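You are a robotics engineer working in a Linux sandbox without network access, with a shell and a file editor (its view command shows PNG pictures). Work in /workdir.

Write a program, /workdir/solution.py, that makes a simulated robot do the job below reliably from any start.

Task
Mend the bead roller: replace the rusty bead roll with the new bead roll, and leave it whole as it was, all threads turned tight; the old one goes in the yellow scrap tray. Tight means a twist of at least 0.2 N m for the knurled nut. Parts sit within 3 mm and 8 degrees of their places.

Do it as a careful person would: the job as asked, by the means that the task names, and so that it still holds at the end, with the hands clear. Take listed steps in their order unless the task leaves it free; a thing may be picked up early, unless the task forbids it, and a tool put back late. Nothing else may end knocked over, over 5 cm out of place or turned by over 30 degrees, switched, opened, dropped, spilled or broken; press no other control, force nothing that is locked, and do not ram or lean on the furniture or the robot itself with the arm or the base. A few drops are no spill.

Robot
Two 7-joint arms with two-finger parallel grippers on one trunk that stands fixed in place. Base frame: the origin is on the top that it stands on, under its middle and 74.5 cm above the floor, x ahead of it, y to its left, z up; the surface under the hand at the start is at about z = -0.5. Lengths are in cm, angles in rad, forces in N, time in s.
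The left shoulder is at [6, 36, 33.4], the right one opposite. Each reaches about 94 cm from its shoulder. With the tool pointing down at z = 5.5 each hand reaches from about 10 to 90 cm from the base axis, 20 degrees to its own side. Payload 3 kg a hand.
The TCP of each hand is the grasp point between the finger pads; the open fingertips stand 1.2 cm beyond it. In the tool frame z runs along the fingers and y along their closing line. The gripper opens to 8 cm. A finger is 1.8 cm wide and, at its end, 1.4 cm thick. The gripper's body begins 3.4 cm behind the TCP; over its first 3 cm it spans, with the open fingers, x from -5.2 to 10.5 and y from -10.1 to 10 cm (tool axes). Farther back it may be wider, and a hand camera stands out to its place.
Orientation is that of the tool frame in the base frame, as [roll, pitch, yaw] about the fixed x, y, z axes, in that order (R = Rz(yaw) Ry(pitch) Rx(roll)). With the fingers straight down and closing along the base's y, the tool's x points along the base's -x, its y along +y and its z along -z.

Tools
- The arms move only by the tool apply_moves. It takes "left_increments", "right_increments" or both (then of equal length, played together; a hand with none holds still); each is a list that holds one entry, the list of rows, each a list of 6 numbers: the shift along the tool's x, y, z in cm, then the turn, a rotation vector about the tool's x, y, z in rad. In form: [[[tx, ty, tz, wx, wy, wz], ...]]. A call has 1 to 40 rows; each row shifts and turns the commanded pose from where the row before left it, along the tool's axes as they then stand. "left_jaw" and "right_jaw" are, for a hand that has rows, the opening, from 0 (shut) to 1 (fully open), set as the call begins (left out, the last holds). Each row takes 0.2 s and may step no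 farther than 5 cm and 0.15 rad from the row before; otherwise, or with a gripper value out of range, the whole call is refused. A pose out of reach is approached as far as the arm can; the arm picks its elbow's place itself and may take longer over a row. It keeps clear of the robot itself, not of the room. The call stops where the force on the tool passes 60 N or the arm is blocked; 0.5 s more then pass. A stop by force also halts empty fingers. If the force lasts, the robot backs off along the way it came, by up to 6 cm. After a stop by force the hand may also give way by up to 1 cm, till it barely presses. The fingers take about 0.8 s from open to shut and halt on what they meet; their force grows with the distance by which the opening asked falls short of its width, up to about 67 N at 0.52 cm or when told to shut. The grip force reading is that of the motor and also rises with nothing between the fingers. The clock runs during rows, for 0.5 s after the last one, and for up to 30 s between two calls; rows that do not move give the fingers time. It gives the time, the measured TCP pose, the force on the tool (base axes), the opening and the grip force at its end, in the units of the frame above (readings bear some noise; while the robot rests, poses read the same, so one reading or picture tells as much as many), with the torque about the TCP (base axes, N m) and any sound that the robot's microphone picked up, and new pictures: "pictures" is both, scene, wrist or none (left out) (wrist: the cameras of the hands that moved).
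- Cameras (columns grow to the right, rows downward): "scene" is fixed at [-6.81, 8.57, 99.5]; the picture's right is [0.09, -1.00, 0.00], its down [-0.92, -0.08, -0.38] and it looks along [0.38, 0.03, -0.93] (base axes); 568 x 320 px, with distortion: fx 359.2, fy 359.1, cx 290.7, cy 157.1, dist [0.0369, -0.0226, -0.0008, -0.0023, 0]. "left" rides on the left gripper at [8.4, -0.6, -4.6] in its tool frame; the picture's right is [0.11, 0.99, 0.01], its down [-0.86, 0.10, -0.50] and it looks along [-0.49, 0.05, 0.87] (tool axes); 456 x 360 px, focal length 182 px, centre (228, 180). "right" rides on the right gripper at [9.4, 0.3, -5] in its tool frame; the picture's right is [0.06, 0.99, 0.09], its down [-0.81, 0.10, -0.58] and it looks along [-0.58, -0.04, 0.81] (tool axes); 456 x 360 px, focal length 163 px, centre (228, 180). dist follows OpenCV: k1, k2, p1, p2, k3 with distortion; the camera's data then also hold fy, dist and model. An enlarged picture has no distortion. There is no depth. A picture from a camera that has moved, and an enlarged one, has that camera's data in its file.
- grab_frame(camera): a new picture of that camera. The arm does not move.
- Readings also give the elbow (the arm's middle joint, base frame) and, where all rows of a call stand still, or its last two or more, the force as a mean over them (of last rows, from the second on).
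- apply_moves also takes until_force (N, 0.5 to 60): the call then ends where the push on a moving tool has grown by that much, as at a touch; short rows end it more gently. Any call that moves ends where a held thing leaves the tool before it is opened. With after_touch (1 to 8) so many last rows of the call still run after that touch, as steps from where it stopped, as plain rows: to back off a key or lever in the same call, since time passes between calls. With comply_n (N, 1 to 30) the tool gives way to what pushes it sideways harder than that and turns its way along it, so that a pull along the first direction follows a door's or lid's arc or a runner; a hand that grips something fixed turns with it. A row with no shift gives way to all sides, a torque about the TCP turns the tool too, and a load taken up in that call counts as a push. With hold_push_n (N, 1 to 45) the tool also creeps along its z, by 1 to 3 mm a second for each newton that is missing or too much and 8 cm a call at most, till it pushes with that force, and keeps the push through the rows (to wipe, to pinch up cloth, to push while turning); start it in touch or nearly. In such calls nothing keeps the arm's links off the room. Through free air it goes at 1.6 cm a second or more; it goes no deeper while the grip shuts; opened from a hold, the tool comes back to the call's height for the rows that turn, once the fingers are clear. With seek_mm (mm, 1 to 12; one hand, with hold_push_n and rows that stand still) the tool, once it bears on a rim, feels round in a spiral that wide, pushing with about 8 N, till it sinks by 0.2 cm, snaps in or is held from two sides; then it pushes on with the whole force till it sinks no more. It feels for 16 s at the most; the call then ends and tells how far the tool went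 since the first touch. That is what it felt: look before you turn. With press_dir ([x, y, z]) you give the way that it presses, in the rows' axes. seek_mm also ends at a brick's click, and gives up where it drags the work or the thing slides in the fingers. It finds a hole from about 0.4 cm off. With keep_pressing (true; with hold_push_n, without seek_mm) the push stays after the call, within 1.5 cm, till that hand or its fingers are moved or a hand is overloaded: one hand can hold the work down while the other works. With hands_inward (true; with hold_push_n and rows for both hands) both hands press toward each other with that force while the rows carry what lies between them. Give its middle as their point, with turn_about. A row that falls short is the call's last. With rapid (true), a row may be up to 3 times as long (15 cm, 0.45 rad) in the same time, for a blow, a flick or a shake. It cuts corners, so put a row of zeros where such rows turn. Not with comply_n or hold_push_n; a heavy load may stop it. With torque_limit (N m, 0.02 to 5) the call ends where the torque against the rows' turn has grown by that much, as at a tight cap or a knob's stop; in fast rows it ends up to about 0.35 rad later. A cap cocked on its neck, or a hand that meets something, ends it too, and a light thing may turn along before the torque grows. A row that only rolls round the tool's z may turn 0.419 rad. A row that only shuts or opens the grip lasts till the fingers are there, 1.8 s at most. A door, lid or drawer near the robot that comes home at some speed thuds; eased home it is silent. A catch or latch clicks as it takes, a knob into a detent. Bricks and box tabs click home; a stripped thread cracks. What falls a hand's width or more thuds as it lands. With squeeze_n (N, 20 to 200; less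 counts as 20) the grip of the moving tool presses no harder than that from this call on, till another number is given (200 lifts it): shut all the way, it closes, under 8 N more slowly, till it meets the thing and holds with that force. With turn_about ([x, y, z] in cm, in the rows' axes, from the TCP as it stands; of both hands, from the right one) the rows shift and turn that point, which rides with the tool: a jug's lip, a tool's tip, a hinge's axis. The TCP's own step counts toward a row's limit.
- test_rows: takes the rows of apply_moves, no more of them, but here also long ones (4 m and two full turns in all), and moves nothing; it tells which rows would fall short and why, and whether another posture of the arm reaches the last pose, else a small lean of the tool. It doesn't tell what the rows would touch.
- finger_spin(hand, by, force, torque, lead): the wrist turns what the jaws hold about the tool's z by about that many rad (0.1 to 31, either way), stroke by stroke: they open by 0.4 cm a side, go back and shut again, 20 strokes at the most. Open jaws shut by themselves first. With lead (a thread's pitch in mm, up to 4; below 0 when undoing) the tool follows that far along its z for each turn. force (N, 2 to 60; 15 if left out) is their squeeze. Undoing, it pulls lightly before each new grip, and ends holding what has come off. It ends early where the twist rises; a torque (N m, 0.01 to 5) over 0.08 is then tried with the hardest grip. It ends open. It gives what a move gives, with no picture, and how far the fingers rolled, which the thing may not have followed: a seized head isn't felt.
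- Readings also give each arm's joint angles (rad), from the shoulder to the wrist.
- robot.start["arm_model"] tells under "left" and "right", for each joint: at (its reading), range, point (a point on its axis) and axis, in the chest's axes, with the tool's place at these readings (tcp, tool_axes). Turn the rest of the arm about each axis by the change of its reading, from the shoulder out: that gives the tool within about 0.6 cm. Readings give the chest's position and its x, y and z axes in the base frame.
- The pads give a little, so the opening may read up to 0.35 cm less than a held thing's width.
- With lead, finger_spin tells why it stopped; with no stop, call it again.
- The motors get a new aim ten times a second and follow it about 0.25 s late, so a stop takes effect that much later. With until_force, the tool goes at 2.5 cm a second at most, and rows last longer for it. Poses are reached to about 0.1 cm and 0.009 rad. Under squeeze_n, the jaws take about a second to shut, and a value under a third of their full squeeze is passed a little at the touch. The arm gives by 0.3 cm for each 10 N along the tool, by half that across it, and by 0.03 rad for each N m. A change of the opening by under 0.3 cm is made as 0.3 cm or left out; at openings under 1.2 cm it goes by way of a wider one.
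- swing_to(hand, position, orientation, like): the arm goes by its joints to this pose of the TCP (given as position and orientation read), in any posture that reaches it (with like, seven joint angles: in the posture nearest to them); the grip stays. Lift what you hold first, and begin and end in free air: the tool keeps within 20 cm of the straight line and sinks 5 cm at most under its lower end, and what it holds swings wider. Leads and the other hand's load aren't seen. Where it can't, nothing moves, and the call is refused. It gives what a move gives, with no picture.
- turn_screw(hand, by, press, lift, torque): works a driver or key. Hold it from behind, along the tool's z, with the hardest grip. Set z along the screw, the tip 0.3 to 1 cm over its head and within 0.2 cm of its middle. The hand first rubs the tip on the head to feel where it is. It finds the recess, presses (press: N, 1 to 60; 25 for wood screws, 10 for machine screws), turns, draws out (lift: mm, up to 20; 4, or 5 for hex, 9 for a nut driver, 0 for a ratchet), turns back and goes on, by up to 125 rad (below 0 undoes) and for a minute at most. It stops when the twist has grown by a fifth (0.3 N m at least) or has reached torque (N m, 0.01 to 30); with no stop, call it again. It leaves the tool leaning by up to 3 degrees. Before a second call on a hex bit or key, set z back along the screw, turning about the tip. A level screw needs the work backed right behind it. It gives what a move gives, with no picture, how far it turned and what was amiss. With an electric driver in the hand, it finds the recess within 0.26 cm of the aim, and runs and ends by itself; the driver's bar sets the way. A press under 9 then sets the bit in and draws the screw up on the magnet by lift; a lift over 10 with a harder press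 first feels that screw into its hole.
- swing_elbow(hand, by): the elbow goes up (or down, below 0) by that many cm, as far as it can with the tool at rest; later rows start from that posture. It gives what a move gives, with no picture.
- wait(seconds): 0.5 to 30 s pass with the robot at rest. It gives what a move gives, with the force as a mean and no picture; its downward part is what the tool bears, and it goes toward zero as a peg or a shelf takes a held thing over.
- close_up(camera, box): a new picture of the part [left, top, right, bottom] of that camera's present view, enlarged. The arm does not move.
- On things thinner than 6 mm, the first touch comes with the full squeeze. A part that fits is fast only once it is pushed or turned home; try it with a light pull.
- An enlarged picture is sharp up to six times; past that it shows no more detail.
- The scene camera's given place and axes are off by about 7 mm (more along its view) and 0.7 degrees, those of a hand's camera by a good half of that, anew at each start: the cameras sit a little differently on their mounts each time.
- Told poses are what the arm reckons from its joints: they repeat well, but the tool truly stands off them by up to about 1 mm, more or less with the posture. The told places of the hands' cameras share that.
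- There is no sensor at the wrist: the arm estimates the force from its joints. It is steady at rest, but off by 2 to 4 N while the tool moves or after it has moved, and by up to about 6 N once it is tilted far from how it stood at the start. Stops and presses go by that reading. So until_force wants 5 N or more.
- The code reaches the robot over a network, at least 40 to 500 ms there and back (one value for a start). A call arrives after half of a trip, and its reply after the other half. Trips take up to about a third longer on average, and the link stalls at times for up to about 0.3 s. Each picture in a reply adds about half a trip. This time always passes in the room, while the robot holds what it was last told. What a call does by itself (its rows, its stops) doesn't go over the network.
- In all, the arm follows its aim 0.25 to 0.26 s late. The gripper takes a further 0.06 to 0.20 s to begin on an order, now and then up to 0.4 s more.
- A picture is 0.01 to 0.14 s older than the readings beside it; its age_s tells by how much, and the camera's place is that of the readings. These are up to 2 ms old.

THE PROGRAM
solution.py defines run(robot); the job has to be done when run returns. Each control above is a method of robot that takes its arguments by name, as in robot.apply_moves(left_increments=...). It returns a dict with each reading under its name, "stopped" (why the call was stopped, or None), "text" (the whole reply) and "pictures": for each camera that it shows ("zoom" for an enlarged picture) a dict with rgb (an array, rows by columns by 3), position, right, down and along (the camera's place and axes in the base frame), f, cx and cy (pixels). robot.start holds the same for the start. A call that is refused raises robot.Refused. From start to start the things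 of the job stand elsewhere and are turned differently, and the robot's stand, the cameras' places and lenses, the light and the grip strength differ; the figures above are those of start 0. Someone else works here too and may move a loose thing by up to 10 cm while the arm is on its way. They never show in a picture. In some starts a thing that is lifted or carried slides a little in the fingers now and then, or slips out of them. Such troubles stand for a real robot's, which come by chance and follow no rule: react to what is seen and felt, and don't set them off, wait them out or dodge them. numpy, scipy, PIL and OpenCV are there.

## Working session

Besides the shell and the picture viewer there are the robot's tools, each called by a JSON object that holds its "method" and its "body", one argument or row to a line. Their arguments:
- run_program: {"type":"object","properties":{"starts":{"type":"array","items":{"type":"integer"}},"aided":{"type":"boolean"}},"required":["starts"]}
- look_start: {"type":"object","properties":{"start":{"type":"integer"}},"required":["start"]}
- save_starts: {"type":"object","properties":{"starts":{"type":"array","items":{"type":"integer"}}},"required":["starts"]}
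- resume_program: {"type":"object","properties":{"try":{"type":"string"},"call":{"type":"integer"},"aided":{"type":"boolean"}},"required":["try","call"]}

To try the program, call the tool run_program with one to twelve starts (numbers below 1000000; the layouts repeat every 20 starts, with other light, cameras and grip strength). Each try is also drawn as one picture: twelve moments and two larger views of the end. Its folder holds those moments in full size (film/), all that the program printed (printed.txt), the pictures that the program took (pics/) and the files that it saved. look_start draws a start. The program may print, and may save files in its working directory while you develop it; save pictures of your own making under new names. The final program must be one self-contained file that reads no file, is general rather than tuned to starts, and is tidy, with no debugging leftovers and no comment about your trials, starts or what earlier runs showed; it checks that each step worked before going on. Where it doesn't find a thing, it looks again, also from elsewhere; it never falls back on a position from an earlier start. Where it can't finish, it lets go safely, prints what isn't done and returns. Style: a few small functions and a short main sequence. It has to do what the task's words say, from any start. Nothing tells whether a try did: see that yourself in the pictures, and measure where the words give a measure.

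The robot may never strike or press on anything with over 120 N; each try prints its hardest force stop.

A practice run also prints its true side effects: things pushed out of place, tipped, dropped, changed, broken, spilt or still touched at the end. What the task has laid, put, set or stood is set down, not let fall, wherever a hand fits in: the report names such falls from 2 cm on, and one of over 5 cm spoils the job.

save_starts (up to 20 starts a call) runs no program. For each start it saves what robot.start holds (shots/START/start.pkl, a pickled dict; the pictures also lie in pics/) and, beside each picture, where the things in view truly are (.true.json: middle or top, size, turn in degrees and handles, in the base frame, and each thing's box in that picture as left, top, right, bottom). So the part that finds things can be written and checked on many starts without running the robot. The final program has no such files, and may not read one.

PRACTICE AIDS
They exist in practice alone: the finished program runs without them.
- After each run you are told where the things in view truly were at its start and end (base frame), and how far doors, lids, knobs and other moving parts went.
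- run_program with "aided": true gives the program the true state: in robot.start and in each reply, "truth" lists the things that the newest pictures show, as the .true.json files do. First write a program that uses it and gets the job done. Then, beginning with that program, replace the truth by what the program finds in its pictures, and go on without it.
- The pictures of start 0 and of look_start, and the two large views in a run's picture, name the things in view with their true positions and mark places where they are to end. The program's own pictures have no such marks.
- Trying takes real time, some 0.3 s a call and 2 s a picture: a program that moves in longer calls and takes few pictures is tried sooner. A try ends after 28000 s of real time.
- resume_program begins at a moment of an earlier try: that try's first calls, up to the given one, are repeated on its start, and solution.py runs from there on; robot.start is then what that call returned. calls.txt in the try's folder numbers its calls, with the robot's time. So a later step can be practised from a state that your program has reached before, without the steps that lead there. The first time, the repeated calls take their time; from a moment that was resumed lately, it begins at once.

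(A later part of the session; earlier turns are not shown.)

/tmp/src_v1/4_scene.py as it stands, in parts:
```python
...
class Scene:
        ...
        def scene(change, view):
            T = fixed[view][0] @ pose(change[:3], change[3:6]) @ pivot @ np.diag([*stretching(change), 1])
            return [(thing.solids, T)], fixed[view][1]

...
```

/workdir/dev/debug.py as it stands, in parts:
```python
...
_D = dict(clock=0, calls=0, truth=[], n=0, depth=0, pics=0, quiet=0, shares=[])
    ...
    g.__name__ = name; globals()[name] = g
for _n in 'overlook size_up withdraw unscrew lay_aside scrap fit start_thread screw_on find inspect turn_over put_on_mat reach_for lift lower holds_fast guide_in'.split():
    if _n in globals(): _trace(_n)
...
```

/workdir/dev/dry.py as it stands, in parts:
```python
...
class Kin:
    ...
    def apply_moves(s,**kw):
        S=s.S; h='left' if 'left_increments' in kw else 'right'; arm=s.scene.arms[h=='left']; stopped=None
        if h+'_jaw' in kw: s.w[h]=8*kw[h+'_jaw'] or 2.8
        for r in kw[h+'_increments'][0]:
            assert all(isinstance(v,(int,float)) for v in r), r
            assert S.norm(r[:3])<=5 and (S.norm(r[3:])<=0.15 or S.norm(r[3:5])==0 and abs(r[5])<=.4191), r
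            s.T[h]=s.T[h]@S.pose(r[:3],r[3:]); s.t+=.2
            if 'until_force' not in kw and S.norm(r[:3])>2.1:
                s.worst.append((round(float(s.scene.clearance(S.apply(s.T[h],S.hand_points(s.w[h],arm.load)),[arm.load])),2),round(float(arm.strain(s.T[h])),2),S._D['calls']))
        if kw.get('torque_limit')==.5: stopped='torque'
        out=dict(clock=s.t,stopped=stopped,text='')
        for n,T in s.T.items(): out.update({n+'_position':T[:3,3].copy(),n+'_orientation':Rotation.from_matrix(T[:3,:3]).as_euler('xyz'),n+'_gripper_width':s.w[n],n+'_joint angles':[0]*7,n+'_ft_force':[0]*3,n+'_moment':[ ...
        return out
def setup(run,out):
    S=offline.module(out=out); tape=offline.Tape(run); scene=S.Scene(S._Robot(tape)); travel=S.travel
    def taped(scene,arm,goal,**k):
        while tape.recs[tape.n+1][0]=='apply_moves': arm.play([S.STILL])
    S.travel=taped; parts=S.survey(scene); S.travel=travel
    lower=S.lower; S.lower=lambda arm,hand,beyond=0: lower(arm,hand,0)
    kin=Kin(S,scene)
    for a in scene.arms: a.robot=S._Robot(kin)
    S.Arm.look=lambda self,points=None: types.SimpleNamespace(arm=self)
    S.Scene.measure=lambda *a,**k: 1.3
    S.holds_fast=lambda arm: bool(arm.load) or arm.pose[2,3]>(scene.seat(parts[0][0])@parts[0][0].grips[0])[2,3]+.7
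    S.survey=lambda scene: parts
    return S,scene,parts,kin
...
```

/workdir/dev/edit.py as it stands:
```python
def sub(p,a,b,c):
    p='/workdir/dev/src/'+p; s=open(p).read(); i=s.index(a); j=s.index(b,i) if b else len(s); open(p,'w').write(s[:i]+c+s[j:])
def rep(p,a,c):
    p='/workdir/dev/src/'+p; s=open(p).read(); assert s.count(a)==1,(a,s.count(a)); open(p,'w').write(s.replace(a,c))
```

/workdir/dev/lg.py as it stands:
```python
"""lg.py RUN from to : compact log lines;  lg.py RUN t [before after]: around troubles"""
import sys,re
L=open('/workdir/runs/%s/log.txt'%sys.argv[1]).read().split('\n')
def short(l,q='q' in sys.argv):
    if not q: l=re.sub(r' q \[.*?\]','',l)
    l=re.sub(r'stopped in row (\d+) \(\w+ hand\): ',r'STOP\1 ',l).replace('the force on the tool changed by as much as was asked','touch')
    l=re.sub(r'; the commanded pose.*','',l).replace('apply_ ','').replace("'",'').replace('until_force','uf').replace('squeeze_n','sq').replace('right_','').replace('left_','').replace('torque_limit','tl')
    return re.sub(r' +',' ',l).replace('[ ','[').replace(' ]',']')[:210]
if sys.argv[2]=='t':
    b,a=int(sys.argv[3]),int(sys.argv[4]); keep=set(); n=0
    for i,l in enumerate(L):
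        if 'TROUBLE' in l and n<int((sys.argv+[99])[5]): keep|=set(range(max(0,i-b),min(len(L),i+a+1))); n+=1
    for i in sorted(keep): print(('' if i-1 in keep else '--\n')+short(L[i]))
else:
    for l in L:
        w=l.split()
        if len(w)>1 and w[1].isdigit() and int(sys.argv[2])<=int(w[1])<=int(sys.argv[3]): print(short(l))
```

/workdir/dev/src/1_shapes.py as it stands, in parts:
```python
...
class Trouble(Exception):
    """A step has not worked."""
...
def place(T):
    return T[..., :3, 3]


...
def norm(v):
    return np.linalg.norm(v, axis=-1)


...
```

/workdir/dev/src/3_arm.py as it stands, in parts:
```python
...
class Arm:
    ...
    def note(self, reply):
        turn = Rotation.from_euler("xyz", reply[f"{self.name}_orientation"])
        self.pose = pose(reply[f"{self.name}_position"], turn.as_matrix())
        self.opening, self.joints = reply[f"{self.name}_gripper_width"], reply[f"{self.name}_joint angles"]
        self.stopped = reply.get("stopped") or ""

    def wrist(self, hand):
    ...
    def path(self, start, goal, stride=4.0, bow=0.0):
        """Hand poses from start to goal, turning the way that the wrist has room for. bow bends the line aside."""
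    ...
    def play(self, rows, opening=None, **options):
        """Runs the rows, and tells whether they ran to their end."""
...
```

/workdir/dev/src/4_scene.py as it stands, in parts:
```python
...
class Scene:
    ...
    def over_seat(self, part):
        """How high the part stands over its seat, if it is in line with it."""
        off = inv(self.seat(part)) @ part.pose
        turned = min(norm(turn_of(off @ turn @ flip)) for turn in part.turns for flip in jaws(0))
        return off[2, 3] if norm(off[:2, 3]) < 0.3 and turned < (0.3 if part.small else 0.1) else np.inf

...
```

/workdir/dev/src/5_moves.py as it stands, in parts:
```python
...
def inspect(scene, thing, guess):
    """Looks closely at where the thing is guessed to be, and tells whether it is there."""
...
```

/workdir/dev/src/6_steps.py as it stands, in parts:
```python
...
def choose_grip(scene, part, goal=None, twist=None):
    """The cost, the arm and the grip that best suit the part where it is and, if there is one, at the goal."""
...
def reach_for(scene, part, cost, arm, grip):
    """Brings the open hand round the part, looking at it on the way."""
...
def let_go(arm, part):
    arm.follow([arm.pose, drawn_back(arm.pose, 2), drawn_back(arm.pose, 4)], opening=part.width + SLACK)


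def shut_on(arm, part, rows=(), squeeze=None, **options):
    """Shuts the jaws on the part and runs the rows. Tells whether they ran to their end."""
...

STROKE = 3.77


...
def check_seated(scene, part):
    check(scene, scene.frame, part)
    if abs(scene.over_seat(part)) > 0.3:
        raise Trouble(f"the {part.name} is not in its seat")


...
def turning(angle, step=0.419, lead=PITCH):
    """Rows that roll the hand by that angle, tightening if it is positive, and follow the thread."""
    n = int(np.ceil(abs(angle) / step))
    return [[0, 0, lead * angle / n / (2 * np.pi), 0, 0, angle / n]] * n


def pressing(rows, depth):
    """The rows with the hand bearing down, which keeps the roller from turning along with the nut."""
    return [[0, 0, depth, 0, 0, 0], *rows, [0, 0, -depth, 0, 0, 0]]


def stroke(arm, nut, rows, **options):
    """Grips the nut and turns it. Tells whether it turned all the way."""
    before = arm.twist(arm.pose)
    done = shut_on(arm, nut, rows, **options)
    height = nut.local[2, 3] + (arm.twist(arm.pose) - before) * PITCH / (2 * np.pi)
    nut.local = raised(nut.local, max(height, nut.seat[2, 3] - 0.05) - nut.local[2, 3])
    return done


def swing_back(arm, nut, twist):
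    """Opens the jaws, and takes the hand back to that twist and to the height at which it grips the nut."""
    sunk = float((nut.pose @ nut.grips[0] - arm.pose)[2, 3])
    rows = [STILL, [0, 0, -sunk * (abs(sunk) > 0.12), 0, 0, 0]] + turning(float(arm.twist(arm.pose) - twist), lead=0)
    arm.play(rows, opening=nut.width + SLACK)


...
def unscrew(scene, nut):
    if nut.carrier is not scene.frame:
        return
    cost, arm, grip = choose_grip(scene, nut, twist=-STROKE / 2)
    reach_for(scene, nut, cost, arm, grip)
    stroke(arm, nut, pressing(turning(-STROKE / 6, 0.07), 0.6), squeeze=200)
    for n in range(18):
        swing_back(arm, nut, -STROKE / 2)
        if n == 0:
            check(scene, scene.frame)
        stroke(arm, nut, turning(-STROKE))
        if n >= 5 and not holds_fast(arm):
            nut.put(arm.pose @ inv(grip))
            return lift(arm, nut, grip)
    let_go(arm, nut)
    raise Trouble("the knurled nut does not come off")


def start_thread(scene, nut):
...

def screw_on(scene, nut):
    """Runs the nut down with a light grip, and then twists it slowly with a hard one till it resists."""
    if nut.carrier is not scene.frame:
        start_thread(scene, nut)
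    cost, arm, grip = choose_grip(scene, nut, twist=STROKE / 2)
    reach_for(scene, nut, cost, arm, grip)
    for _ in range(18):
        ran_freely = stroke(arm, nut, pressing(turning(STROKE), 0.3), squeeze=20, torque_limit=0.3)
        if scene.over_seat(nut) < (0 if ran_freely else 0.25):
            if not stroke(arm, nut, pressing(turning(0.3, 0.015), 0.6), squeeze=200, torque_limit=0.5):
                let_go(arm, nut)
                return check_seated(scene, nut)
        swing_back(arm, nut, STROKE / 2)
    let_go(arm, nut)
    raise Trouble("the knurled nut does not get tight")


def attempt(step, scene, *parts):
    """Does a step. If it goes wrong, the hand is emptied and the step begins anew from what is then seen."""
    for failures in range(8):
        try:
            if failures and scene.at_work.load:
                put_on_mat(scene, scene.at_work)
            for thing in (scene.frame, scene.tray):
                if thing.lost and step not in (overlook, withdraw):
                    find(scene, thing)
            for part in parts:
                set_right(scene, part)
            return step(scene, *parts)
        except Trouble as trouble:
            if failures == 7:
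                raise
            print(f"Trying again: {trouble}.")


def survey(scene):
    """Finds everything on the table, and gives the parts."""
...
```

{"method": "run_program", "body": {
  "starts": [26,8,13,30],
  "aided": true
}}

```text
start 26: the program ran to its end; ended at 193 s after 125 calls; force stops 0; side effects: none; picture: runs/029_start26/film.png
truly, at the start (base frame, cm): bead roller frame middle [35.9, 1.4, 4.8], turned -97.0 degrees; new bead roll middle [35.0, 27.9, 2.4], turned 17.0 degrees; bridge bar middle [35.9, 1.4, 9.0], turned -97.0 degrees; bearing keeper middle [36.5, 6.2, 7.4], turned -97.0 degrees; knurled nut middle [36.9, 9.1, 10.0], turned -97.0 degrees; knurled nut middle [34.9, -6.2, 10.0], turned -97.0 degrees; rusty bead roll middle [35.9, 1.4, 5.6], turned -97.0 degrees; bead roller leaflet middle [57.6, 1.4, 12.7], turned -95.0 degrees; scrap tray middle [32.1, -24.5, 1.0], turned -106.0 degrees; roll rest middle [35.5, 26.8, 1.2], turned -118.0 degrees
truly, at the end (base frame, cm): bead roller frame middle [36.0, 1.9, 4.8], turned -114.0 degrees; new bead roll middle [35.0, 27.9, 2.4], turned 17.0 degrees; bridge bar middle [36.0, 1.9, 9.0], turned -114.0 degrees; bearing keeper middle [37.9, 6.2, 7.4], turned -114.0 degrees; bearing keeper middle [34.0, -2.5, 7.4], turned -114.0 degrees; knurled nut middle [39.1, 8.9, 10.0], turned -129.0 degrees; knurled nut middle [32.8, -5.2, 10.0], turned -135.0 degrees; rusty bead roll middle [36.0, 1.9, 5.5], turned -114.0 degrees; bead roller leaflet middle [57.6, 1.4, 12.7], turned -95.0 degrees; roll rest middle [35.5, 26.8, 1.2], turned -118.0 degrees; orange t-shirt middle [29.2, 71.3, 3.6], its own corners (two of the hem, then the upper outer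 ends) [[18.3, 72.4, 0.2], [31.1, 72.3, -0.4], [18.6, 61.9, 0.6], [22.2, 78.8, -0.4]], the middle of its top edge [40.8, 68.1, 0.0], 13% lying open; scrap tray middle [32.1, -24.5, 1.0], turned -106.0 degrees; shop rag middle [64.3, 76.6, 16.6], its own corners [[60.1, 83.7, 15.7], [67.1, 84.1, 15.8], [76.3, 73.9, 18.3], [59.0, 65.0, 15.9]], 53% lying open
1.6 (-20.0, -105.0)
0.2 (-15.0, -114.0)
The bead roller is mended.
clock 192 calls 125 pics 65 real 302 cpu 19

start 8: the program ran to its end; ended at 127 s after 103 calls; force stops 0; side effects: br nut1 was turned back after it was tightened; picture: runs/029_start8/film.png
truly, at the start (base frame, cm): bead roller frame middle [23.2, 11.6, 5.0], turned -159.0 degrees; new bead roll middle [25.7, 43.4, 2.6], turned -156.0 degrees; bridge bar middle [23.2, 11.6, 9.2], turned -159.0 degrees; knurled nut middle [30.4, 14.4, 10.5], turned -30.0 degrees; knurled nut middle [15.9, 8.8, 10.5], turned 3.0 degrees; yellow scrap tray top [31.7, -12.9, 0.1], turned -89.0 degrees; bead roller leaflet middle [52.9, 8.8, 13.0], turned -85.0 degrees
truly, at the end (base frame, cm): bead roller frame middle [23.0, 12.8, 5.0], turned -167.0 degrees; new bead roll middle [25.7, 43.4, 2.6], turned -156.0 degrees; bridge bar middle [23.0, 12.8, 9.2], turned -167.0 degrees; bearing keeper middle [27.7, 13.9, 7.6], turned -167.0 degrees; bearing keeper middle [18.3, 11.7, 7.6], turned -167.0 degrees; knurled nut middle [30.5, 14.6, 10.3], turned 172.0 degrees; knurled nut middle [15.4, 11.1, 10.3], turned -131.0 degrees; rusty bead roll middle [23.0, 12.8, 5.8], turned -167.0 degrees; yellow scrap tray top [31.7, -12.9, 0.1], turned -89.0 degrees; bead roller leaflet middle [52.9, 8.8, 13.0], turned -85.0 degrees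; scrap tray middle [31.7, -12.9, 1.1], turned -89.0 degrees; roll rest middle [22.9, 44.3, 1.4], turned -84.0 degrees; shop rag middle [42.7, 93.1, 16.8], its own corners [[37.1, 99.2, 15.9], [43.9, 101.0, 16.0], [55.0, 93.0, 18.6], [39.9, 80.7, 16.1]], 53% lying open
1.6 (36.0, -158.0)
0.2 (-21.0, -167.0)
The bead roller is mended.
clock 127 calls 103 pics 50 real 189 cpu 15

start 13: the program ran to its end; ended at 221 s after 164 calls; force stops 0; side effects: none; picture: runs/029_start13/film.png
truly, at the start (base frame, cm): bead roller frame middle [34.1, 8.2, 4.5], turned -111.0 degrees; new bead roll middle [36.6, 43.3, 2.1], turned 34.0 degrees; bridge bar middle [34.1, 8.2, 8.6], turned -111.0 degrees; bearing keeper middle [35.8, 12.6, 7.0], turned -111.0 degrees; bearing keeper middle [32.5, 3.7, 7.0], turned -111.0 degrees; knurled nut middle [36.8, 15.3, 9.8], turned 151.0 degrees; knurled nut middle [31.5, 1.1, 9.7], turned -117.0 degrees; rusty bead roll middle [34.1, 8.2, 5.2], turned -111.0 degrees; yellow scrap tray top [32.2, -17.9, -0.4], turned -115.0 degrees; bead roller leaflet middle [58.4, 20.9, 12.5], turned -92.0 degrees; roll rest middle [37.6, 43.3, 0.9], turned -94.0 degrees; scrap tray middle [32.2, -17.9, 0.6], turned -115.0 degrees
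truly, at the end (base frame, cm): bead roller frame middle [34.0, 8.0, 4.5], turned -113.0 degrees; new bead roll middle [36.6, 43.3, 2.1], turned 34.0 degrees; bridge bar middle [34.0, 8.0, 8.6], turned -113.0 degrees; bearing keeper middle [35.8, 12.4, 7.0], turned -112.0 degrees; bearing keeper middle [32.2, 3.6, 7.0], turned -112.0 degrees; knurled nut middle [36.9, 15.0, 9.6], turned -139.0 degrees; knurled nut middle [31.1, 1.0, 9.6], turned -137.0 degrees; rusty bead roll middle [34.0, 8.0, 5.2], turned -112.0 degrees; yellow scrap tray top [32.2, -17.9, -0.4], turned -115.0 degrees; scrap tray middle [32.2, -17.9, 0.6], turned -115.0 degrees; bead roller leaflet middle [58.4, 20.9, 12.5], turned -92.0 degrees; roll rest middle [37.6, 43.3, 0.9], turned -94.0 degrees
1.6 (-27.0, -111.0)
0.2 (-24.0, -113.0)
The bead roller is mended.
clock 221 calls 164 pics 80 real 400 cpu 20

start 30: the program ran to its end; ended at 118 s after 129 calls; force stops 0; side effects: none; picture: runs/029_start30/film.png
truly, at the start (base frame, cm): bead roller frame middle [33.5, 10.3, 5.0], turned -133.0 degrees; new bead roll middle [39.7, 44.8, 2.7], turned 154.0 degrees; bridge bar middle [33.5, 10.3, 9.0], turned -133.0 degrees; bearing keeper middle [36.7, 13.6, 7.5], turned -133.0 degrees; bearing keeper middle [30.3, 6.9, 7.5], turned -133.0 degrees; knurled nut middle [38.6, 15.6, 10.1], turned -133.0 degrees; knurled nut middle [28.4, 4.9, 10.1], turned -133.0 degrees; rusty bead roll middle [33.5, 10.3, 5.8], turned -133.0 degrees; bead roller leaflet middle [58.8, 16.8, 13.2], turned -90.0 degrees; roll rest middle [38.0, 46.1, 1.6], turned -76.0 degrees
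truly, at the end (base frame, cm): bead roller frame middle [33.5, 10.3, 5.0], turned -134.0 degrees; new bead roll middle [39.7, 44.8, 2.7], turned 154.0 degrees; bridge bar middle [33.5, 10.3, 9.0], turned -134.0 degrees; bearing keeper middle [36.7, 13.7, 7.5], turned -134.0 degrees; bearing keeper middle [30.3, 7.0, 7.5], turned -134.0 degrees; knurled nut middle [38.7, 15.7, 10.1], turned -175.0 degrees; knurled nut middle [28.3, 5.0, 10.1], turned -176.0 degrees; rusty bead roll middle [33.5, 10.3, 5.8], turned -134.0 degrees; scrap tray middle [24.6, -18.5, 1.5], turned -99.0 degrees; bead roller leaflet middle [58.8, 16.8, 13.2], turned -90.0 degrees; roll rest middle [38.0, 46.1, 1.6], turned -76.0 degrees; orange t-shirt middle [29.9, 81.4, 4.0], its own corners (two of the hem, then the upper outer ends) [[19.0, 82.5, 0.7], [31.8, 82.4, 0.1], [19.3, 72.1, 1.0], [22.9, 88.9, 0.1]], the middle of its top edge [41.5, 78.1, 0.5], 13% lying open; shop rag middle [65.1, 86.5, 17.0], its own corners [[60.8, 93.7, 16.2], [67.9, 94.0, 16.3], [77.0, 83.8, 18.8], [59.7, 75.0, 16.4]], 53% lying open
1.6 (-41.0, -134.0)
0.2 (-42.0, -134.0)
The bead roller is mended.
clock 118 calls 129 pics 67 real 206 cpu 18
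```

```bash
cd /workdir && for s in 26 8 13 30; do echo == $s; sed 's/\.0 / /g; s/seen //; s/  */ /g' runs/029_start$s/data.txt; done
```

```text
== 26
fast (-11.0, -100.0)
1.6 0 52 -99 -0 Mz 0.18 lag 0.12 [-4.4, -4.8, 42.0]
1.6 1 46 -99 -0 Mz 0.15 lag 0.06 [-5.1, -3.2, 41.9]
1.6 2 40 -99 -0 Mz 0.04 lag 0.14 [-3.7, -5.0, 41.0]
1.6 3 34 -99 0.1 Mz 0.04 lag 0.11 [-5.1, -3.9, 40.6]
1.6 4 28 -99 0.2 Mz 0.14 lag 0.04 [-3.8, -4.1, 40.5]
1.6 5 23 -99 0.2 Mz 0.21 lag 0.15 [-4.4, -4.1, 40.6]
1.6 6 17 -99 0.2 Mz 0.18 lag 0.08 [-5.9, -4.3, 39.8]
1.6 7 11 -99 0.2 Mz 0.27 lag 0.11 [-3.8, -5.5, 42.0]
1.6 8 5 -99 0.2 Mz 0.07 lag 0.19 [-4.7, -4.7, 40.5]
1.6 9 0 -99 0.2 Mz 0.24 lag 0.27 [-3.9, -2.7, 40.7]
1.6 10 -6 -99 0.2 Mz 0.38 lag 0.29 [-3.6, -4.0, 37.5]
1.6 11 -11 -99 0.3 Mz 0.33 lag 0.43 [-4.2, -4.0, 37.0]
1.6 12 -17 -99 -0.6 Mz 0.58 lag 0.48 [-2.1, 0.0, 35.7]
1.6 13 -20 -99 -0.6 Mz 0.58 lag 0.66 [-4.3, -1.5, 35.7]
1.6 14 -20 -99 -0.8 Mz 0.47 lag 0.50 [-3.6, -0.6, 34.3]
1.6 15 -21 -101 -2.4 Mz 0.38 lag 0.38 [-1.7, -0.1, 34.3]
1.6 16 -21 -101 -2.4 Mz 0.35 lag 0.44 [-4.5, -0.1, 32.3]
1.6 17 -22 -104 -5.8 Mz 0.45 lag 0.17 [-3.4, 0.6, 31.4]
fast (-15.0, -108.0)
0.2 0 49 -108 -0 Mz 0.14 lag 0.05 [-2.4, -0.9, 5.5]
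0.2 1 43 -108 -0 Mz 0.10 lag 0.15 [-1.7, 1.2, 4.2]
0.2 2 37 -108 -0 Mz 0.18 lag 0.10 [-2.3, 2.4, 3.8]
0.2 3 31 -108 -0 Mz 0.17 lag 0.04 [-2.7, 1.0, 4.2]
0.2 4 26 -108 -0 Mz 0.10 lag 0.04 [-1.2, 1.5, 4.0]
0.2 5 20 -108 -0 Mz 0.17 lag -0.01 [0.8, 4.2, 3.0]
0.2 6 15 -108 -0 Mz 0.09 lag 0.20 [0.1, 3.8, 3.8]
0.2 7 9 -108 0.1 Mz 0.01 lag 0.18 [0.3, 3.2, 4.7]
0.2 8 3 -108 0.2 Mz 0.11 lag -0.05 [-1.5, 1.9, 5.6]
0.2 9 -2 -108 0.1 Mz 0.13 lag 0.04 [-2.0, -0.6, 7.1]
0.2 10 -6 -108 0.1 Mz 0.33 lag 0.03 [2.3, 2.2, 4.7]
0.2 11 -11 -108 0.1 Mz 0.54 lag 0.14 [1.5, -0.3, 3.1]
0.2 12 -14 -110 -2 Mz 0.39 lag 0.26 [-1.9, 0.8, 4.3]
0.2 13 -15 -114 -6.4 Mz 0.04 lag 0.17 [-0.7, -0.5, 4.2]
== 8
fast (-16.0, -158.0)
1.6 0 48 -159 -1 Mz 0.11 lag 0.03 [-4.6, -6.3, 41.3]
1.6 1 43 -159 -4.4 Mz 0.14 lag 0.17 [-5.9, -5.9, 41.6]
1.6 2 37 -159 -5.9 Mz 0.09 lag 0.16 [-4.4, -5.2, 41.9]
fast (-13.0, -158.0)
0.2 0 50 -158 0 Mz 0.17 lag 0.12 [-1.3, 2.0, 5.2]
0.2 1 45 -158 -0 Mz 0.13 lag 0.18 [-1.0, 1.9, 5.8]
0.2 2 39 -158 -0.1 Mz 0.10 lag 0.12 [-1.6, 1.6, 4.1]
0.2 3 33 -158 -0.1 Mz 0.06 lag 0.13 [-1.5, 2.2, 4.1]
0.2 4 27 -158 -0 Mz 0.02 lag 0.16 [-1.0, 1.9, 5.2]
0.2 5 21 -158 0 Mz 0.13 lag 0.11 [-1.5, 2.8, 5.5]
0.2 6 16 -158 0 Mz 0.07 lag 0.02 [-0.8, 3.0, 5.0]
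0.2 7 10 -158 0 Mz 0.09 lag 0.07 [0.6, 4.2, 3.6]
0.2 8 4 -158 0 Mz 0.11 lag 0.09 [2.0, 5.4, 2.9]
0.2 9 -1 -158 -0.2 Mz -0.01 lag 0.17 [-0.1, 3.8, 3.6]
0.2 10 -7 -158 -0.3 Mz 0.38 lag 0.30 [0.1, -1.5, 6.4]
0.2 11 -12 -158 -0.4 Mz 0.37 lag 0.47 [-1.9, -1.0, 5.3]
0.2 12 -17 -159 -0.8 Mz 0.33 lag 0.44 [-0.4, -0.3, 2.7]
0.2 13 -21 -161 -3.5 Mz 0.51 lag 0.43 [-0.6, -2.1, 4.9]
0.2 14 -21 -167 -8.7 Mz -0.07 lag 0.22 [0.7, 0.5, 2.4]
== 13
fast (-8.0, -111.0)
1.6 0 61 -111 -0.1 Mz -0.12 lag -0.05 [-4.2, -9.1, 28.1]
1.6 1 56 -111 -0.1 Mz -0.05 lag -0.03 [-1.4, -7.5, 27.1]
1.6 2 50 -111 -0.1 Mz -0.08 lag 0.05 [-3.7, -6.8, 27.6]
1.6 3 44 -111 -0.1 Mz -0.18 lag 0.06 [-3.2, -6.8, 26.9]
1.6 4 39 -111 -0.1 Mz 0.01 lag 0.02 [-2.5, -6.6, 27.7]
1.6 5 33 -111 -0.1 Mz -0.06 lag 0.06 [-2.3, -6.8, 26.7]
1.6 6 27 -111 -0.1 Mz -0.01 lag -0.01 [-2.4, -8.4, 26.8]
1.6 7 21 -111 -0.2 Mz -0.06 lag -0.00 [-1.7, -7.5, 25.4]
1.6 8 16 -111 -0.1 Mz -0.07 lag 0.04 [-1.8, -7.5, 26.5]
1.6 9 10 -111 -0.1 Mz -0.09 lag 0.11 [-4.0, -8.3, 25.8]
1.6 10 5 -111 -0 Mz 0.06 lag 0.11 [-3.2, -6.1, 25.8]
1.6 11 -1 -111 -0 Mz 0.05 lag 0.17 [-5.2, -6.3, 25.9]
1.6 12 -6 -111 0 Mz 0.20 lag 0.16 [-3.5, -7.2, 24.8]
1.6 13 -11 -111 0 Mz 0.34 lag 0.40 [-3.4, -6.9, 25.2]
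1.6 14 -16 -111 0 Mz 0.51 lag 0.42 [-3.4, -6.3, 25.9]
1.6 15 -20 -111 0.1 Mz 0.63 lag 0.64 [-3.8, -5.7, 26.5]
1.6 16 -24 -111 -0.4 Mz 0.72 lag 0.70 [-0.6, -3.3, 25.5]
1.6 17 -24 -111 -0.4 Mz 0.35 lag 0.59 [1.4, -1.6, 25.6]
1.6 18 -25 -111 -0.5 Mz 0.33 lag 0.32 [-0.8, -1.9, 25.1]
1.6 19 -25 -111 -0.8 Mz 0.08 lag 0.18 [1.0, 0.5, 23.4]
1.6 20 -25 -111 -0.6 Mz -0.03 lag 0.06 [2.3, -2.4, 24.1]
1.6 21 -25 -111 -0.6 Mz -0.08 lag 0.13 [0.2, -1.1, 23.8]
1.6 22 -25 -111 -0.6 Mz 0.51 lag 0.48 [1.6, -2.7, 24.4]
1.6 23 -26 -111 -0.6 Mz 0.42 lag 0.60 [0.9, -0.9, 22.9]
fast (-8.0, -111.0)
0.2 0 57 -111 -0 Mz -0.14 lag 0.06 [-0.2, -3.1, 4.9]
0.2 1 51 -111 -0 Mz -0.11 lag 0.05 [-0.4, -4.6, 5.4]
0.2 2 46 -111 -0 Mz -0.09 lag -0.00 [0.2, -4.4, 4.1]
0.2 3 40 -111 -0.1 Mz 0.01 lag 0.14 [-1.7, -3.6, 3.7]
0.2 4 34 -111 -0.1 Mz -0.14 lag -0.05 [-2.1, -2.0, 4.3]
0.2 5 29 -111 -0.1 Mz -0.14 lag 0.07 [-2.6, -2.7, 4.6]
0.2 6 23 -111 -0 Mz -0.17 lag -0.01 [-2.1, -3.2, 5.5]
0.2 7 17 -111 0.1 Mz -0.05 lag 0.12 [-1.6, -2.3, 5.1]
0.2 8 12 -111 0 Mz -0.14 lag 0.16 [-1.9, -3.2, 4.3]
0.2 9 6 -111 0.1 Mz -0.06 lag 0.14 [-2.4, -2.3, 2.3]
0.2 10 0 -111 -0 Mz 0.10 lag 0.14 [-1.6, -3.1, 4.2]
0.2 11 -5 -111 0 Mz 0.03 lag 0.24 [1.5, -2.0, 2.0]
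0.2 12 -10 -111 0 Mz 0.30 lag 0.31 [0.9, -1.3, 1.8]
0.2 13 -14 -111 -0 Mz 0.33 lag 0.33 [1.2, -0.8, 1.2]
0.2 14 -19 -111 -0 Mz 0.39 lag 0.54 [2.3, -0.1, 2.3]
0.2 15 -23 -111 -0.2 Mz 0.63 lag 0.71 [1.1, -0.5, 2.7]
0.2 16 -23 -111 0.1 Mz 0.44 lag 0.34 [1.9, 1.0, 2.6]
0.2 17 -24 -111 -0.2 Mz 0.40 lag 0.29 [2.3, 1.3, 3.5]
0.2 18 -24 -111 -0 Mz 0.09 lag 0.28 [0.7, 1.4, 4.2]
0.2 19 -24 -111 -0.1 Mz -0.03 lag 0.01 [1.2, 0.2, 3.7]
0.2 20 -24 -111 -0 Mz -0.08 lag -0.26 [0.3, -0.5, 0.2]
0.2 21 -24 -111 -0.2 Mz 0.36 lag 0.47 [0.3, 0.4, 0.4]
0.2 22 -24 -113 -1.4 Mz 0.57 lag 0.60 [-1.3, 2.3, -0.9]
0.2 23 -24 -113 -1.5 Mz 0.53 lag 0.51 [-3.5, 1.6, 0.4]
== 30
fast (-20.0, -133.0)
1.6 0 43 -133 0 Mz 0.28 lag 0.18 [-9.6, -16.8, 37.7]
1.6 1 38 -133 0.1 Mz 0.23 lag 0.16 [-12.0, -17.4, 37.0]
1.6 2 32 -133 0.1 Mz 0.27 lag 0.20 [-10.8, -16.0, 37.2]
1.6 3 26 -133 0.1 Mz 0.24 lag 0.16 [-11.4, -16.6, 37.4]
1.6 4 21 -133 0.1 Mz 0.27 lag 0.25 [-12.3, -15.4, 36.6]
1.6 5 15 -133 0.1 Mz 0.22 lag 0.19 [-12.2, -16.2, 36.7]
1.6 6 9 -133 0.1 Mz 0.34 lag 0.21 [-12.9, -18.3, 39.5]
1.6 7 4 -133 0.1 Mz 0.16 lag 0.32 [-11.3, -17.9, 38.7]
1.6 8 -2 -133 0 Mz 0.33 lag 0.30 [-12.5, -19.0, 37.8]
1.6 9 -7 -133 0 Mz 0.42 lag 0.31 [-10.5, -16.1, 33.8]
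1.6 10 -12 -133 0 Mz 0.27 lag 0.50 [-10.6, -14.1, 34.1]
1.6 11 -17 -133 0.1 Mz 0.57 lag 0.63 [-9.2, -14.0, 32.2]
1.6 12 -22 -133 0.1 Mz 0.73 lag 0.86 [-10.1, -15.9, 35.9]
1.6 13 -27 -133 -0 Mz 0.95 lag 0.90 [-11.1, -13.6, 33.0]
1.6 14 -30 -134 -0.3 Mz 1.05 lag 1.10 [-10.5, -16.3, 34.3]
1.6 15 -35 -134 -0.3 Mz 1.21 lag 1.29 [-8.2, -11.5, 34.2]
1.6 16 -40 -134 -0.3 Mz 1.46 lag 1.42 [-7.8, -11.9, 33.2]
fast (-14.0, -134.0)
0.2 0 49 -134 0.1 Mz 0.17 lag 0.25 [-2.7, -5.3, 7.2]
0.2 1 44 -134 0.1 Mz 0.14 lag 0.30 [-3.1, -4.2, 7.5]
0.2 2 38 -134 0.1 Mz 0.10 lag 0.29 [-3.7, -4.8, 6.4]
0.2 3 32 -134 0.1 Mz 0.14 lag 0.21 [-3.6, -4.5, 6.8]
0.2 4 26 -134 0.1 Mz 0.05 lag 0.24 [-5.4, -4.3, 7.3]
0.2 5 21 -134 0.1 Mz 0.22 lag 0.31 [-3.5, -4.1, 6.7]
0.2 6 15 -134 0.1 Mz 0.00 lag 0.30 [-3.2, -3.9, 5.9]
0.2 7 9 -134 0.1 Mz 0.03 lag 0.29 [-3.2, -4.7, 7.6]
0.2 8 3 -134 0.1 Mz 0.27 lag 0.24 [-0.6, -0.2, 3.9]
0.2 9 -2 -134 0 Mz 0.20 lag 0.37 [-1.2, 0.1, 3.0]
0.2 10 -7 -134 0 Mz 0.32 lag 0.36 [-5.2, -3.7, 11.7]
0.2 11 -12 -134 0 Mz 0.32 lag 0.49 [-5.4, -2.3, 2.2]
0.2 12 -17 -134 0.1 Mz 0.62 lag 0.69 [-1.3, -1.9, 3.7]
0.2 13 -23 -134 0.2 Mz 0.66 lag 0.71 [-3.4, -2.1, 6.8]
0.2 14 -27 -134 0.2 Mz 0.77 lag 0.96 [-3.1, -2.5, 2.6]
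0.2 15 -32 -134 0.2 Mz 1.05 lag 0.96 [-1.8, -1.3, 3.7]
0.2 16 -37 -134 0.1 Mz 1.31 lag 1.18 [-3.8, -4.3, 5.7]
0.2 17 -42 -134 0 Mz 1.45 lag 1.33 [-3.1, -3.7, 4.4]
```

```bash
cd /workdir
python3 dev/lg.py 028_start26 t 22 2 | cut -c1-180 | tail -32
```

```text
--
 91.3 39 . r 4 {jaw: 0.5} [35.07 -6.18 10.88] F [-1.1 1.2 -0.2] Mz 0.09 w 4.0 
 94.1 40 . r 12 {sq: 20, tl: 0.3, jaw: 0.0} [35.06 -6.1 10.84] F [-1.4 -0.5 -0.4] Mz 0.32 w 2.73 STOP4 the torque grew by the amount asked
 102.7 41 . r 23 {sq: 200, tl: 0.5, jaw: 0.0} [35.01 -6.12 10.8] F [-1.7 3.1 -0.5] Mz 0.31 w 2.67 
 104.5 42 . r 3 {jaw: 0.5} [35.11 -6.09 10.9] F [-0.6 0. -0.2] Mz 0.28 w 3.98 
 108.6 43 . r 12 {sq: 20, tl: 0.3, jaw: 0.0} [35.05 -6.12 10.73] F [0.9 0.1 0.5] Mz -0.05 w 2.83 STOP8 the torque grew by the amount asked
 110.9 44 . r 23 {sq: 200, tl: 0.5, jaw: 0.0} [35.04 -5.98 10.72] F [0.9 1.3 -1.9] Mz -0.1 w 2.77 STOP6 the torque grew by the amount asked
 112.8 45 . r 3 {jaw: 0.5} [35.02 -5.98 14.71] F [-1.7 0.2 -0.7] Mz 0.05 w 3.95 
 112.8 46 m011 bead roller NO - sc [0.35 0.79] d [0. 0. 0.] [0.0, 0.0, 0.0] ERR [-3.66 0.89 -0.04] yaw 29 tilt 0/0 0.1s
 112.8 46 m012 bead roller NO - sc [0.35 0.75] d [0. 0. 0.] [0.0, 0.0, 0.0] ERR [-3.66 0.89 -0.04] yaw 29 tilt 0/0 0.1s
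 112.8 46 > find bead roller
 115.4 47 . r 3 [34.99 -6.04 24.09] F [-0.6 0.3 0.6] Mz 0.05 w 3.95 
 117.1 48 . r 3 {jaw: 0.62} [34.83 2.01 27.91] F [-1.4 0.1 -0.4] Mz 0.1 w 4.95 
 122.0 50 . r 14 {jaw: 0.62} [35.1 -5.99 28.06] F [-0.8 0.8 -0.2] Mz 0.25 w 4.95 
 126.6 52 . r 14 {jaw: 0.62} [34.95 -6.05 28.07] F [-0.4 1. -0.6] Mz 0.21 w 4.95 
 131.3 54 . r 14 {jaw: 0.62} [35.01 -6.01 27.98] F [-0.5 -0.4 -0.6] Mz 0.2 w 4.95 
 131.3 55 > inspect bead roller
 136.4 56 . r 14 {jaw: 0.62} [39.36 12.05 26.57] F [-0.7 0. -0.6] Mz 0.21 w 4.95 
 142.1 59 . r 15 {jaw: 0.62} [40.03 -0.07 26.5] F [-0.2 0.7 1.] Mz 0.03 w 4.95 
 147.9 62 . r 15 {jaw: 0.62} [35.98 -0.06 26.53] F [-0.6 1.8 0.1] Mz 0.13 w 4.95 
 153.2 65 . r 14 {jaw: 0.62} [40.07 0.03 26.52] F [-1.8 0.7 0.6] Mz -0.03 w 4.95 
 153.2 67 R013 bead roller OK 4 4 ERR [0.02 -0.06 -0.03] yaw -0 tilt 0/0 2.2s [0.88 0.9] [0.87 0.9] [0.87 0.9]
 153.2 67 = inspect 1.0
 153.2 67 !! TROUBLE the bead roller was not where it had been
 153.2 69 grip 1.1 right [35.09 -5.74 10.84] in part [0. 0. 1.55] lean 0.00 twist -0.13 strain 0.00 clear 0.35 0.0s
 153.2 69 > reach_for knurled nut right
```

```bash
cd /workdir && python3 dev/lg.py 028_start26 30 40 | cut -c1-180 | grep -v ' m0'; python3 dev/lg.py 028_start26 108 135 | cut -c1-200
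```

```text
 61.0 30 . r 4 {uf: 9} [34.94 -6.14 13.86] F [-1.3 1.4 0.7] Mz 0.12 w 3.95 
 65.4 33 . r 8 {uf: 9} [34.93 -6.21 10.92] F [-1.1 0.2 1.1] Mz 0.06 w 3.95 
 68.4 34 . r 12 {sq: 20, tl: 0.3, jaw: 0.0} [34.95 -6.22 10.73] F [-2.8 0.3 0.7] Mz 0.2 w 2.83 STOP5 the torque grew by the amount asked
 74.8 35 . r 23 {sq: 200, tl: 0.5, jaw: 0.0} [34.97 -6.21 10.72] F [1.2 1.6 -3.] Mz 0.21 w 2.77 
 77.7 36 . r 4 {jaw: 0.5} [35.02 -6.19 10.98] F [-1.8 -0.2 0.2] Mz 0.06 w 3.98 
 80.6 37 . r 12 {sq: 20, tl: 0.3, jaw: 0.0} [35.03 -6.21 10.8] F [-1.6 1.4 0.2] Mz 0.25 w 2.8 STOP5 the torque grew by the amount asked
 89.2 38 . r 23 {sq: 200, tl: 0.5, jaw: 0.0} [35.04 -6.19 10.77] F [0.5 2.3 -0.4] Mz 0.14 w 2.7 
 91.3 39 . r 4 {jaw: 0.5} [35.07 -6.18 10.88] F [-1.1 1.2 -0.2] Mz 0.09 w 4.0 
 94.1 40 . r 12 {sq: 20, tl: 0.3, jaw: 0.0} [35.06 -6.1 10.84] F [-1.4 -0.5 -0.4] Mz 0.32 w 2.73 STOP4 the torque grew by the amount asked
 224.6 109 > screw_on knurled nut
 224.6 109 grip 4.6 left [47.36 3.54 10.84] in part [0. 0. 1.55] lean 0.00 twist 1.58 strain 0.00 clear 0.35 0.0s
 224.6 109 > reach_for knurled nut left
 237.5 110 . r 28 [41.86 -48.07 37.89] F [-1. 0.8 -0.7] Mz 0.17 w 5.03 
 242.2 111 . l 14 {jaw: 0.5} [47.43 3.62 17.85] F [0.6 -0.1 0.7] Mz 0.05 w 4.0 
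 242.2 112 m021 bead roller OK - sc [0.86 0.86] d [0.04 0.1 -0.01] [0.0, 0.0, 0.005] ERR [0.07 0.1 -0.04] yaw 0 tilt 0/0 0.1s
 242.2 113 m022 knurled nut OK bead sc [0.85 0.99] d [0.02 0.02 0.05] [0.001, 0.0, 0.005] ERR [-0.03 0.05 0.01] yaw 1 tilt 0/0 0.0s
 247.4 114 . l 4 {uf: 9} [47.38 3.56 13.96] F [0.1 0.7 -0.1] Mz 0.17 w 4.0 
 247.4 115 m023 bead roller OK - sc [0.87 0.86] d [0.01 -0.03 -0.01] [0.0, 0.0, -0.005] ERR [0.09 0.07 -0.04] yaw 0 tilt 0/0 0.1s
 247.4 116 m024 knurled nut OK bead sc [0.85 0.99] d [-0.01 -0.02 0.] [0.001, -0.0, 0.0] ERR [0. 0.01 0.01] yaw 0 tilt 0/0 0.0s
 252.1 117 . l 8 {uf: 9} [47.34 3.59 10.87] F [0. -1.2 1.5] Mz 0.14 w 4.0 
 254.8 118 . l 12 {sq: 20, tl: 0.3, jaw: 0.0} [47.41 3.56 10.79] F [1.3 -2.5 0.9] Mz 0.44 w 2.73 STOP4 the torque grew by the amount asked
 257.4 119 . l 23 {sq: 200, tl: 0.5, jaw: 0.0} [47.51 3.5 10.8] F [1.1 -1.8 2.4] Mz 0.1 w 2.67 STOP6 the torque grew by the amount asked
 259.3 120 . l 3 {jaw: 0.5} [47.45 3.54 14.79] F [2. -1.2 -0.8] Mz 0.07 w 3.98 
 259.3 121 m025 bead roller OK - sc [0.8 0.86] d [0.06 0.03 -0.01] [0.0, 0.0, -0.02] ERR [0.04 0.1 -0.06] yaw -0 tilt 0/0 0.1s
 259.3 122 m026 knurled nut OK bead sc [0.83 1.] d [-0. -0.01 0.04] [0.0, 0.0, -0.006] ERR [0.05 0.13 0.04] yaw 14 tilt 0/0 0.0s
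 259.3 124 grip 10.3 left [47.54 3.53 10.91] in part [0. 0. 1.55] lean 0.00 twist 1.03 strain 0.00 clear 0.44 0.0s
 259.3 124 > reach_for knurled nut left
 264.2 125 . l 2 {jaw: 0.5} [47.57 3.45 17.94] F [-0.8 -1.1 2.1] Mz 0.07 w 3.98 
 264.2 126 m027 bead roller OK - sc [0.82 0.83] d [0.01 0.01 0.] [0.0, 0.0, -0.0] ERR [0.05 0.11 -0.05] yaw -0 tilt 0/0 0.1s
 264.2 127 m028 knurled nut OK bead sc [0.83 1.] d [0.02 0.01 0.04] [0.0, 0.0, 0.001] ERR [0.05 0.12 0.08] yaw 14 tilt 0/0 0.0s
 268.6 128 . l 4 {uf: 9} [47.55 3.54 13.89] F [1. -0.5 3.2] Mz 0.17 w 3.98 
 268.6 129 m029 bead roller OK - sc [0.88 0.78] d [0.02 0. -0.01] [0.0, 0.0, 0.0] ERR [0.07 0.11 -0.06] yaw -0 tilt 0/0 0.1s
 268.6 130 m030 knurled nut OK bead sc [0.88 1.] d [0.02 -0. -0.03] [0.0, 0.0, 0.0] ERR [0.05 0.12 0.05] yaw 14 tilt 0/0 0.0s
 273.2 131 . l 8 {uf: 9} [47.57 3.45 10.94] F [0.9 0.9 -0.8] Mz 0.24 w 3.98 
 276.4 132 . r 8 {sq: 200, jaw: 0.0} [41.82 -47.98 37.94] F [-1.3 -0.2 0.] Mz 0.02 w 0.0 
 278.5 133 . r 3 {jaw: 0.5} [43.08 -48. 41.72] F [-1.2 -0.4 -0.4] Mz 0.15 w 4.0 
```

```bash
cd /workdir && python3 - <<'E'
import sys; sys.path.insert(0,'/workdir/dev')
from edit import *
import inspect; print(inspect.getsource(rep), inspect.getsource(sub))
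E
```

```text
def rep(p,a,c):
    p='/workdir/dev/src/'+p; s=open(p).read(); assert s.count(a)==1,(a,s.count(a)); open(p,'w').write(s.replace(a,c))
 def sub(p,a,b,c):
    p='/workdir/dev/src/'+p; s=open(p).read(); i=s.index(a); j=s.index(b,i) if b else len(s); open(p,'w').write(s[:i]+c+s[j:])
```

```bash
cd /workdir && python3 - <<'E'
import sys; sys.path.insert(0,'/workdir/dev')
from edit import *
rep('3_arm.py','''        self.stopped = reply.get("stopped") or ""
''','''        self.torque, self.stopped = reply[f"{self.name}_moment"][2], reply.get("stopped") or ""
''')
rep('6_steps.py','STROKE = 3.77\n','STROKE, TIGHT = 3.77, 0.2\n')
sub('6_steps.py','def pressing(','def stroke(','''def pressing(depth):
    """Rows that bear down on the nut, which keeps the roller from turning along, or that let up again."""
    n = int(np.ceil(abs(depth) / 0.35))
    return [[0, 0, depth / n, 0, 0, 0]] * n


''')
rep('6_steps.py','pressing(turning(-STROKE / 6, 0.07), 0.6), squeeze=200)','pressing(1.3) + turning(-STROKE / 6, 0.07) + pressing(-1.3), squeeze=200)')
sub('6_steps.py','def screw_on(','def attempt(','''def twist_home(arm, nut):
    """Eases the nut back to feel how it runs free, then twists it on step by step. Gives the twist that it takes."""
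    shut_on(arm, nut, pressing(1.3) + turning(-0.9, 0.1), squeeze=200)
    felt, twist = [], 0
    while len(felt) < (10 if twist > 2 * TIGHT else 13):
        arm.play(turning(0.1))
        felt.append(arm.torque)
        twist = max(twist, np.mean(felt[-3:]) - np.mean(felt[:4]))
    arm.play(pressing(-1.3))
    return twist


def screw_on(scene, nut):
    """Runs the nut down with a light grip, and tightens it with a hard one."""
    if nut.carrier is not scene.frame:
        start_thread(scene, nut)
    cost, arm, grip = choose_grip(scene, nut, twist=STROKE / 2)
    reach_for(scene, nut, cost, arm, grip)
    for _ in range(18):
        ran_freely = stroke(arm, nut, pressing(0.3) + turning(STROKE) + pressing(-0.3), squeeze=20, torque_limit=0.3)
        if scene.over_seat(nut) < (0 if ran_freely else 0.25) and twist_home(arm, nut) > 1.25 * TIGHT:
            let_go(arm, nut)
            return check_seated(scene, nut)
        swing_back(arm, nut, STROKE / 2)
    let_go(arm, nut)
    raise Trouble("the knurled nut does not get tight")


''')
s=open('dev/debug.py').read().replace("holds_fast guide_in'","holds_fast guide_in twist_home'"); open('dev/debug.py','w').write(s)
s=open('dev/dry.py').read().replace("        if kw.get('torque_limit')==.5: stopped='torque'\n","").replace("    S.survey=lambda","    S.twist_home=lambda arm,nut: .5\n    S.survey=lambda"); open('dev/dry.py','w').write(s)
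E
cat > dev/torque.py <<'E'
_th = twist_home
def twist_home(arm, nut):
    r = _th(arm, nut); print('tw %.2f' % r, end=' '); return r
def mend(scene, steps):
    nuts = survey(scene)[0]
    for nut in nuts:
        screw_on(scene, nut)
        t = _D['truth']
        n = min((x for x in t if x['name'] == 'knurled nut'), key=lambda x: norm(x['centre'] - place(nut.pose)))
        f = [x for x in t if x['name'] == 'bead roller frame'][0]
        print((n['yaw'] - f['yaw'] + 180) % 360 - 180, f['yaw'])
def withdraw(scene): pass
E
python3 dev/build.py debug torque
```

```text
1478 lines
```

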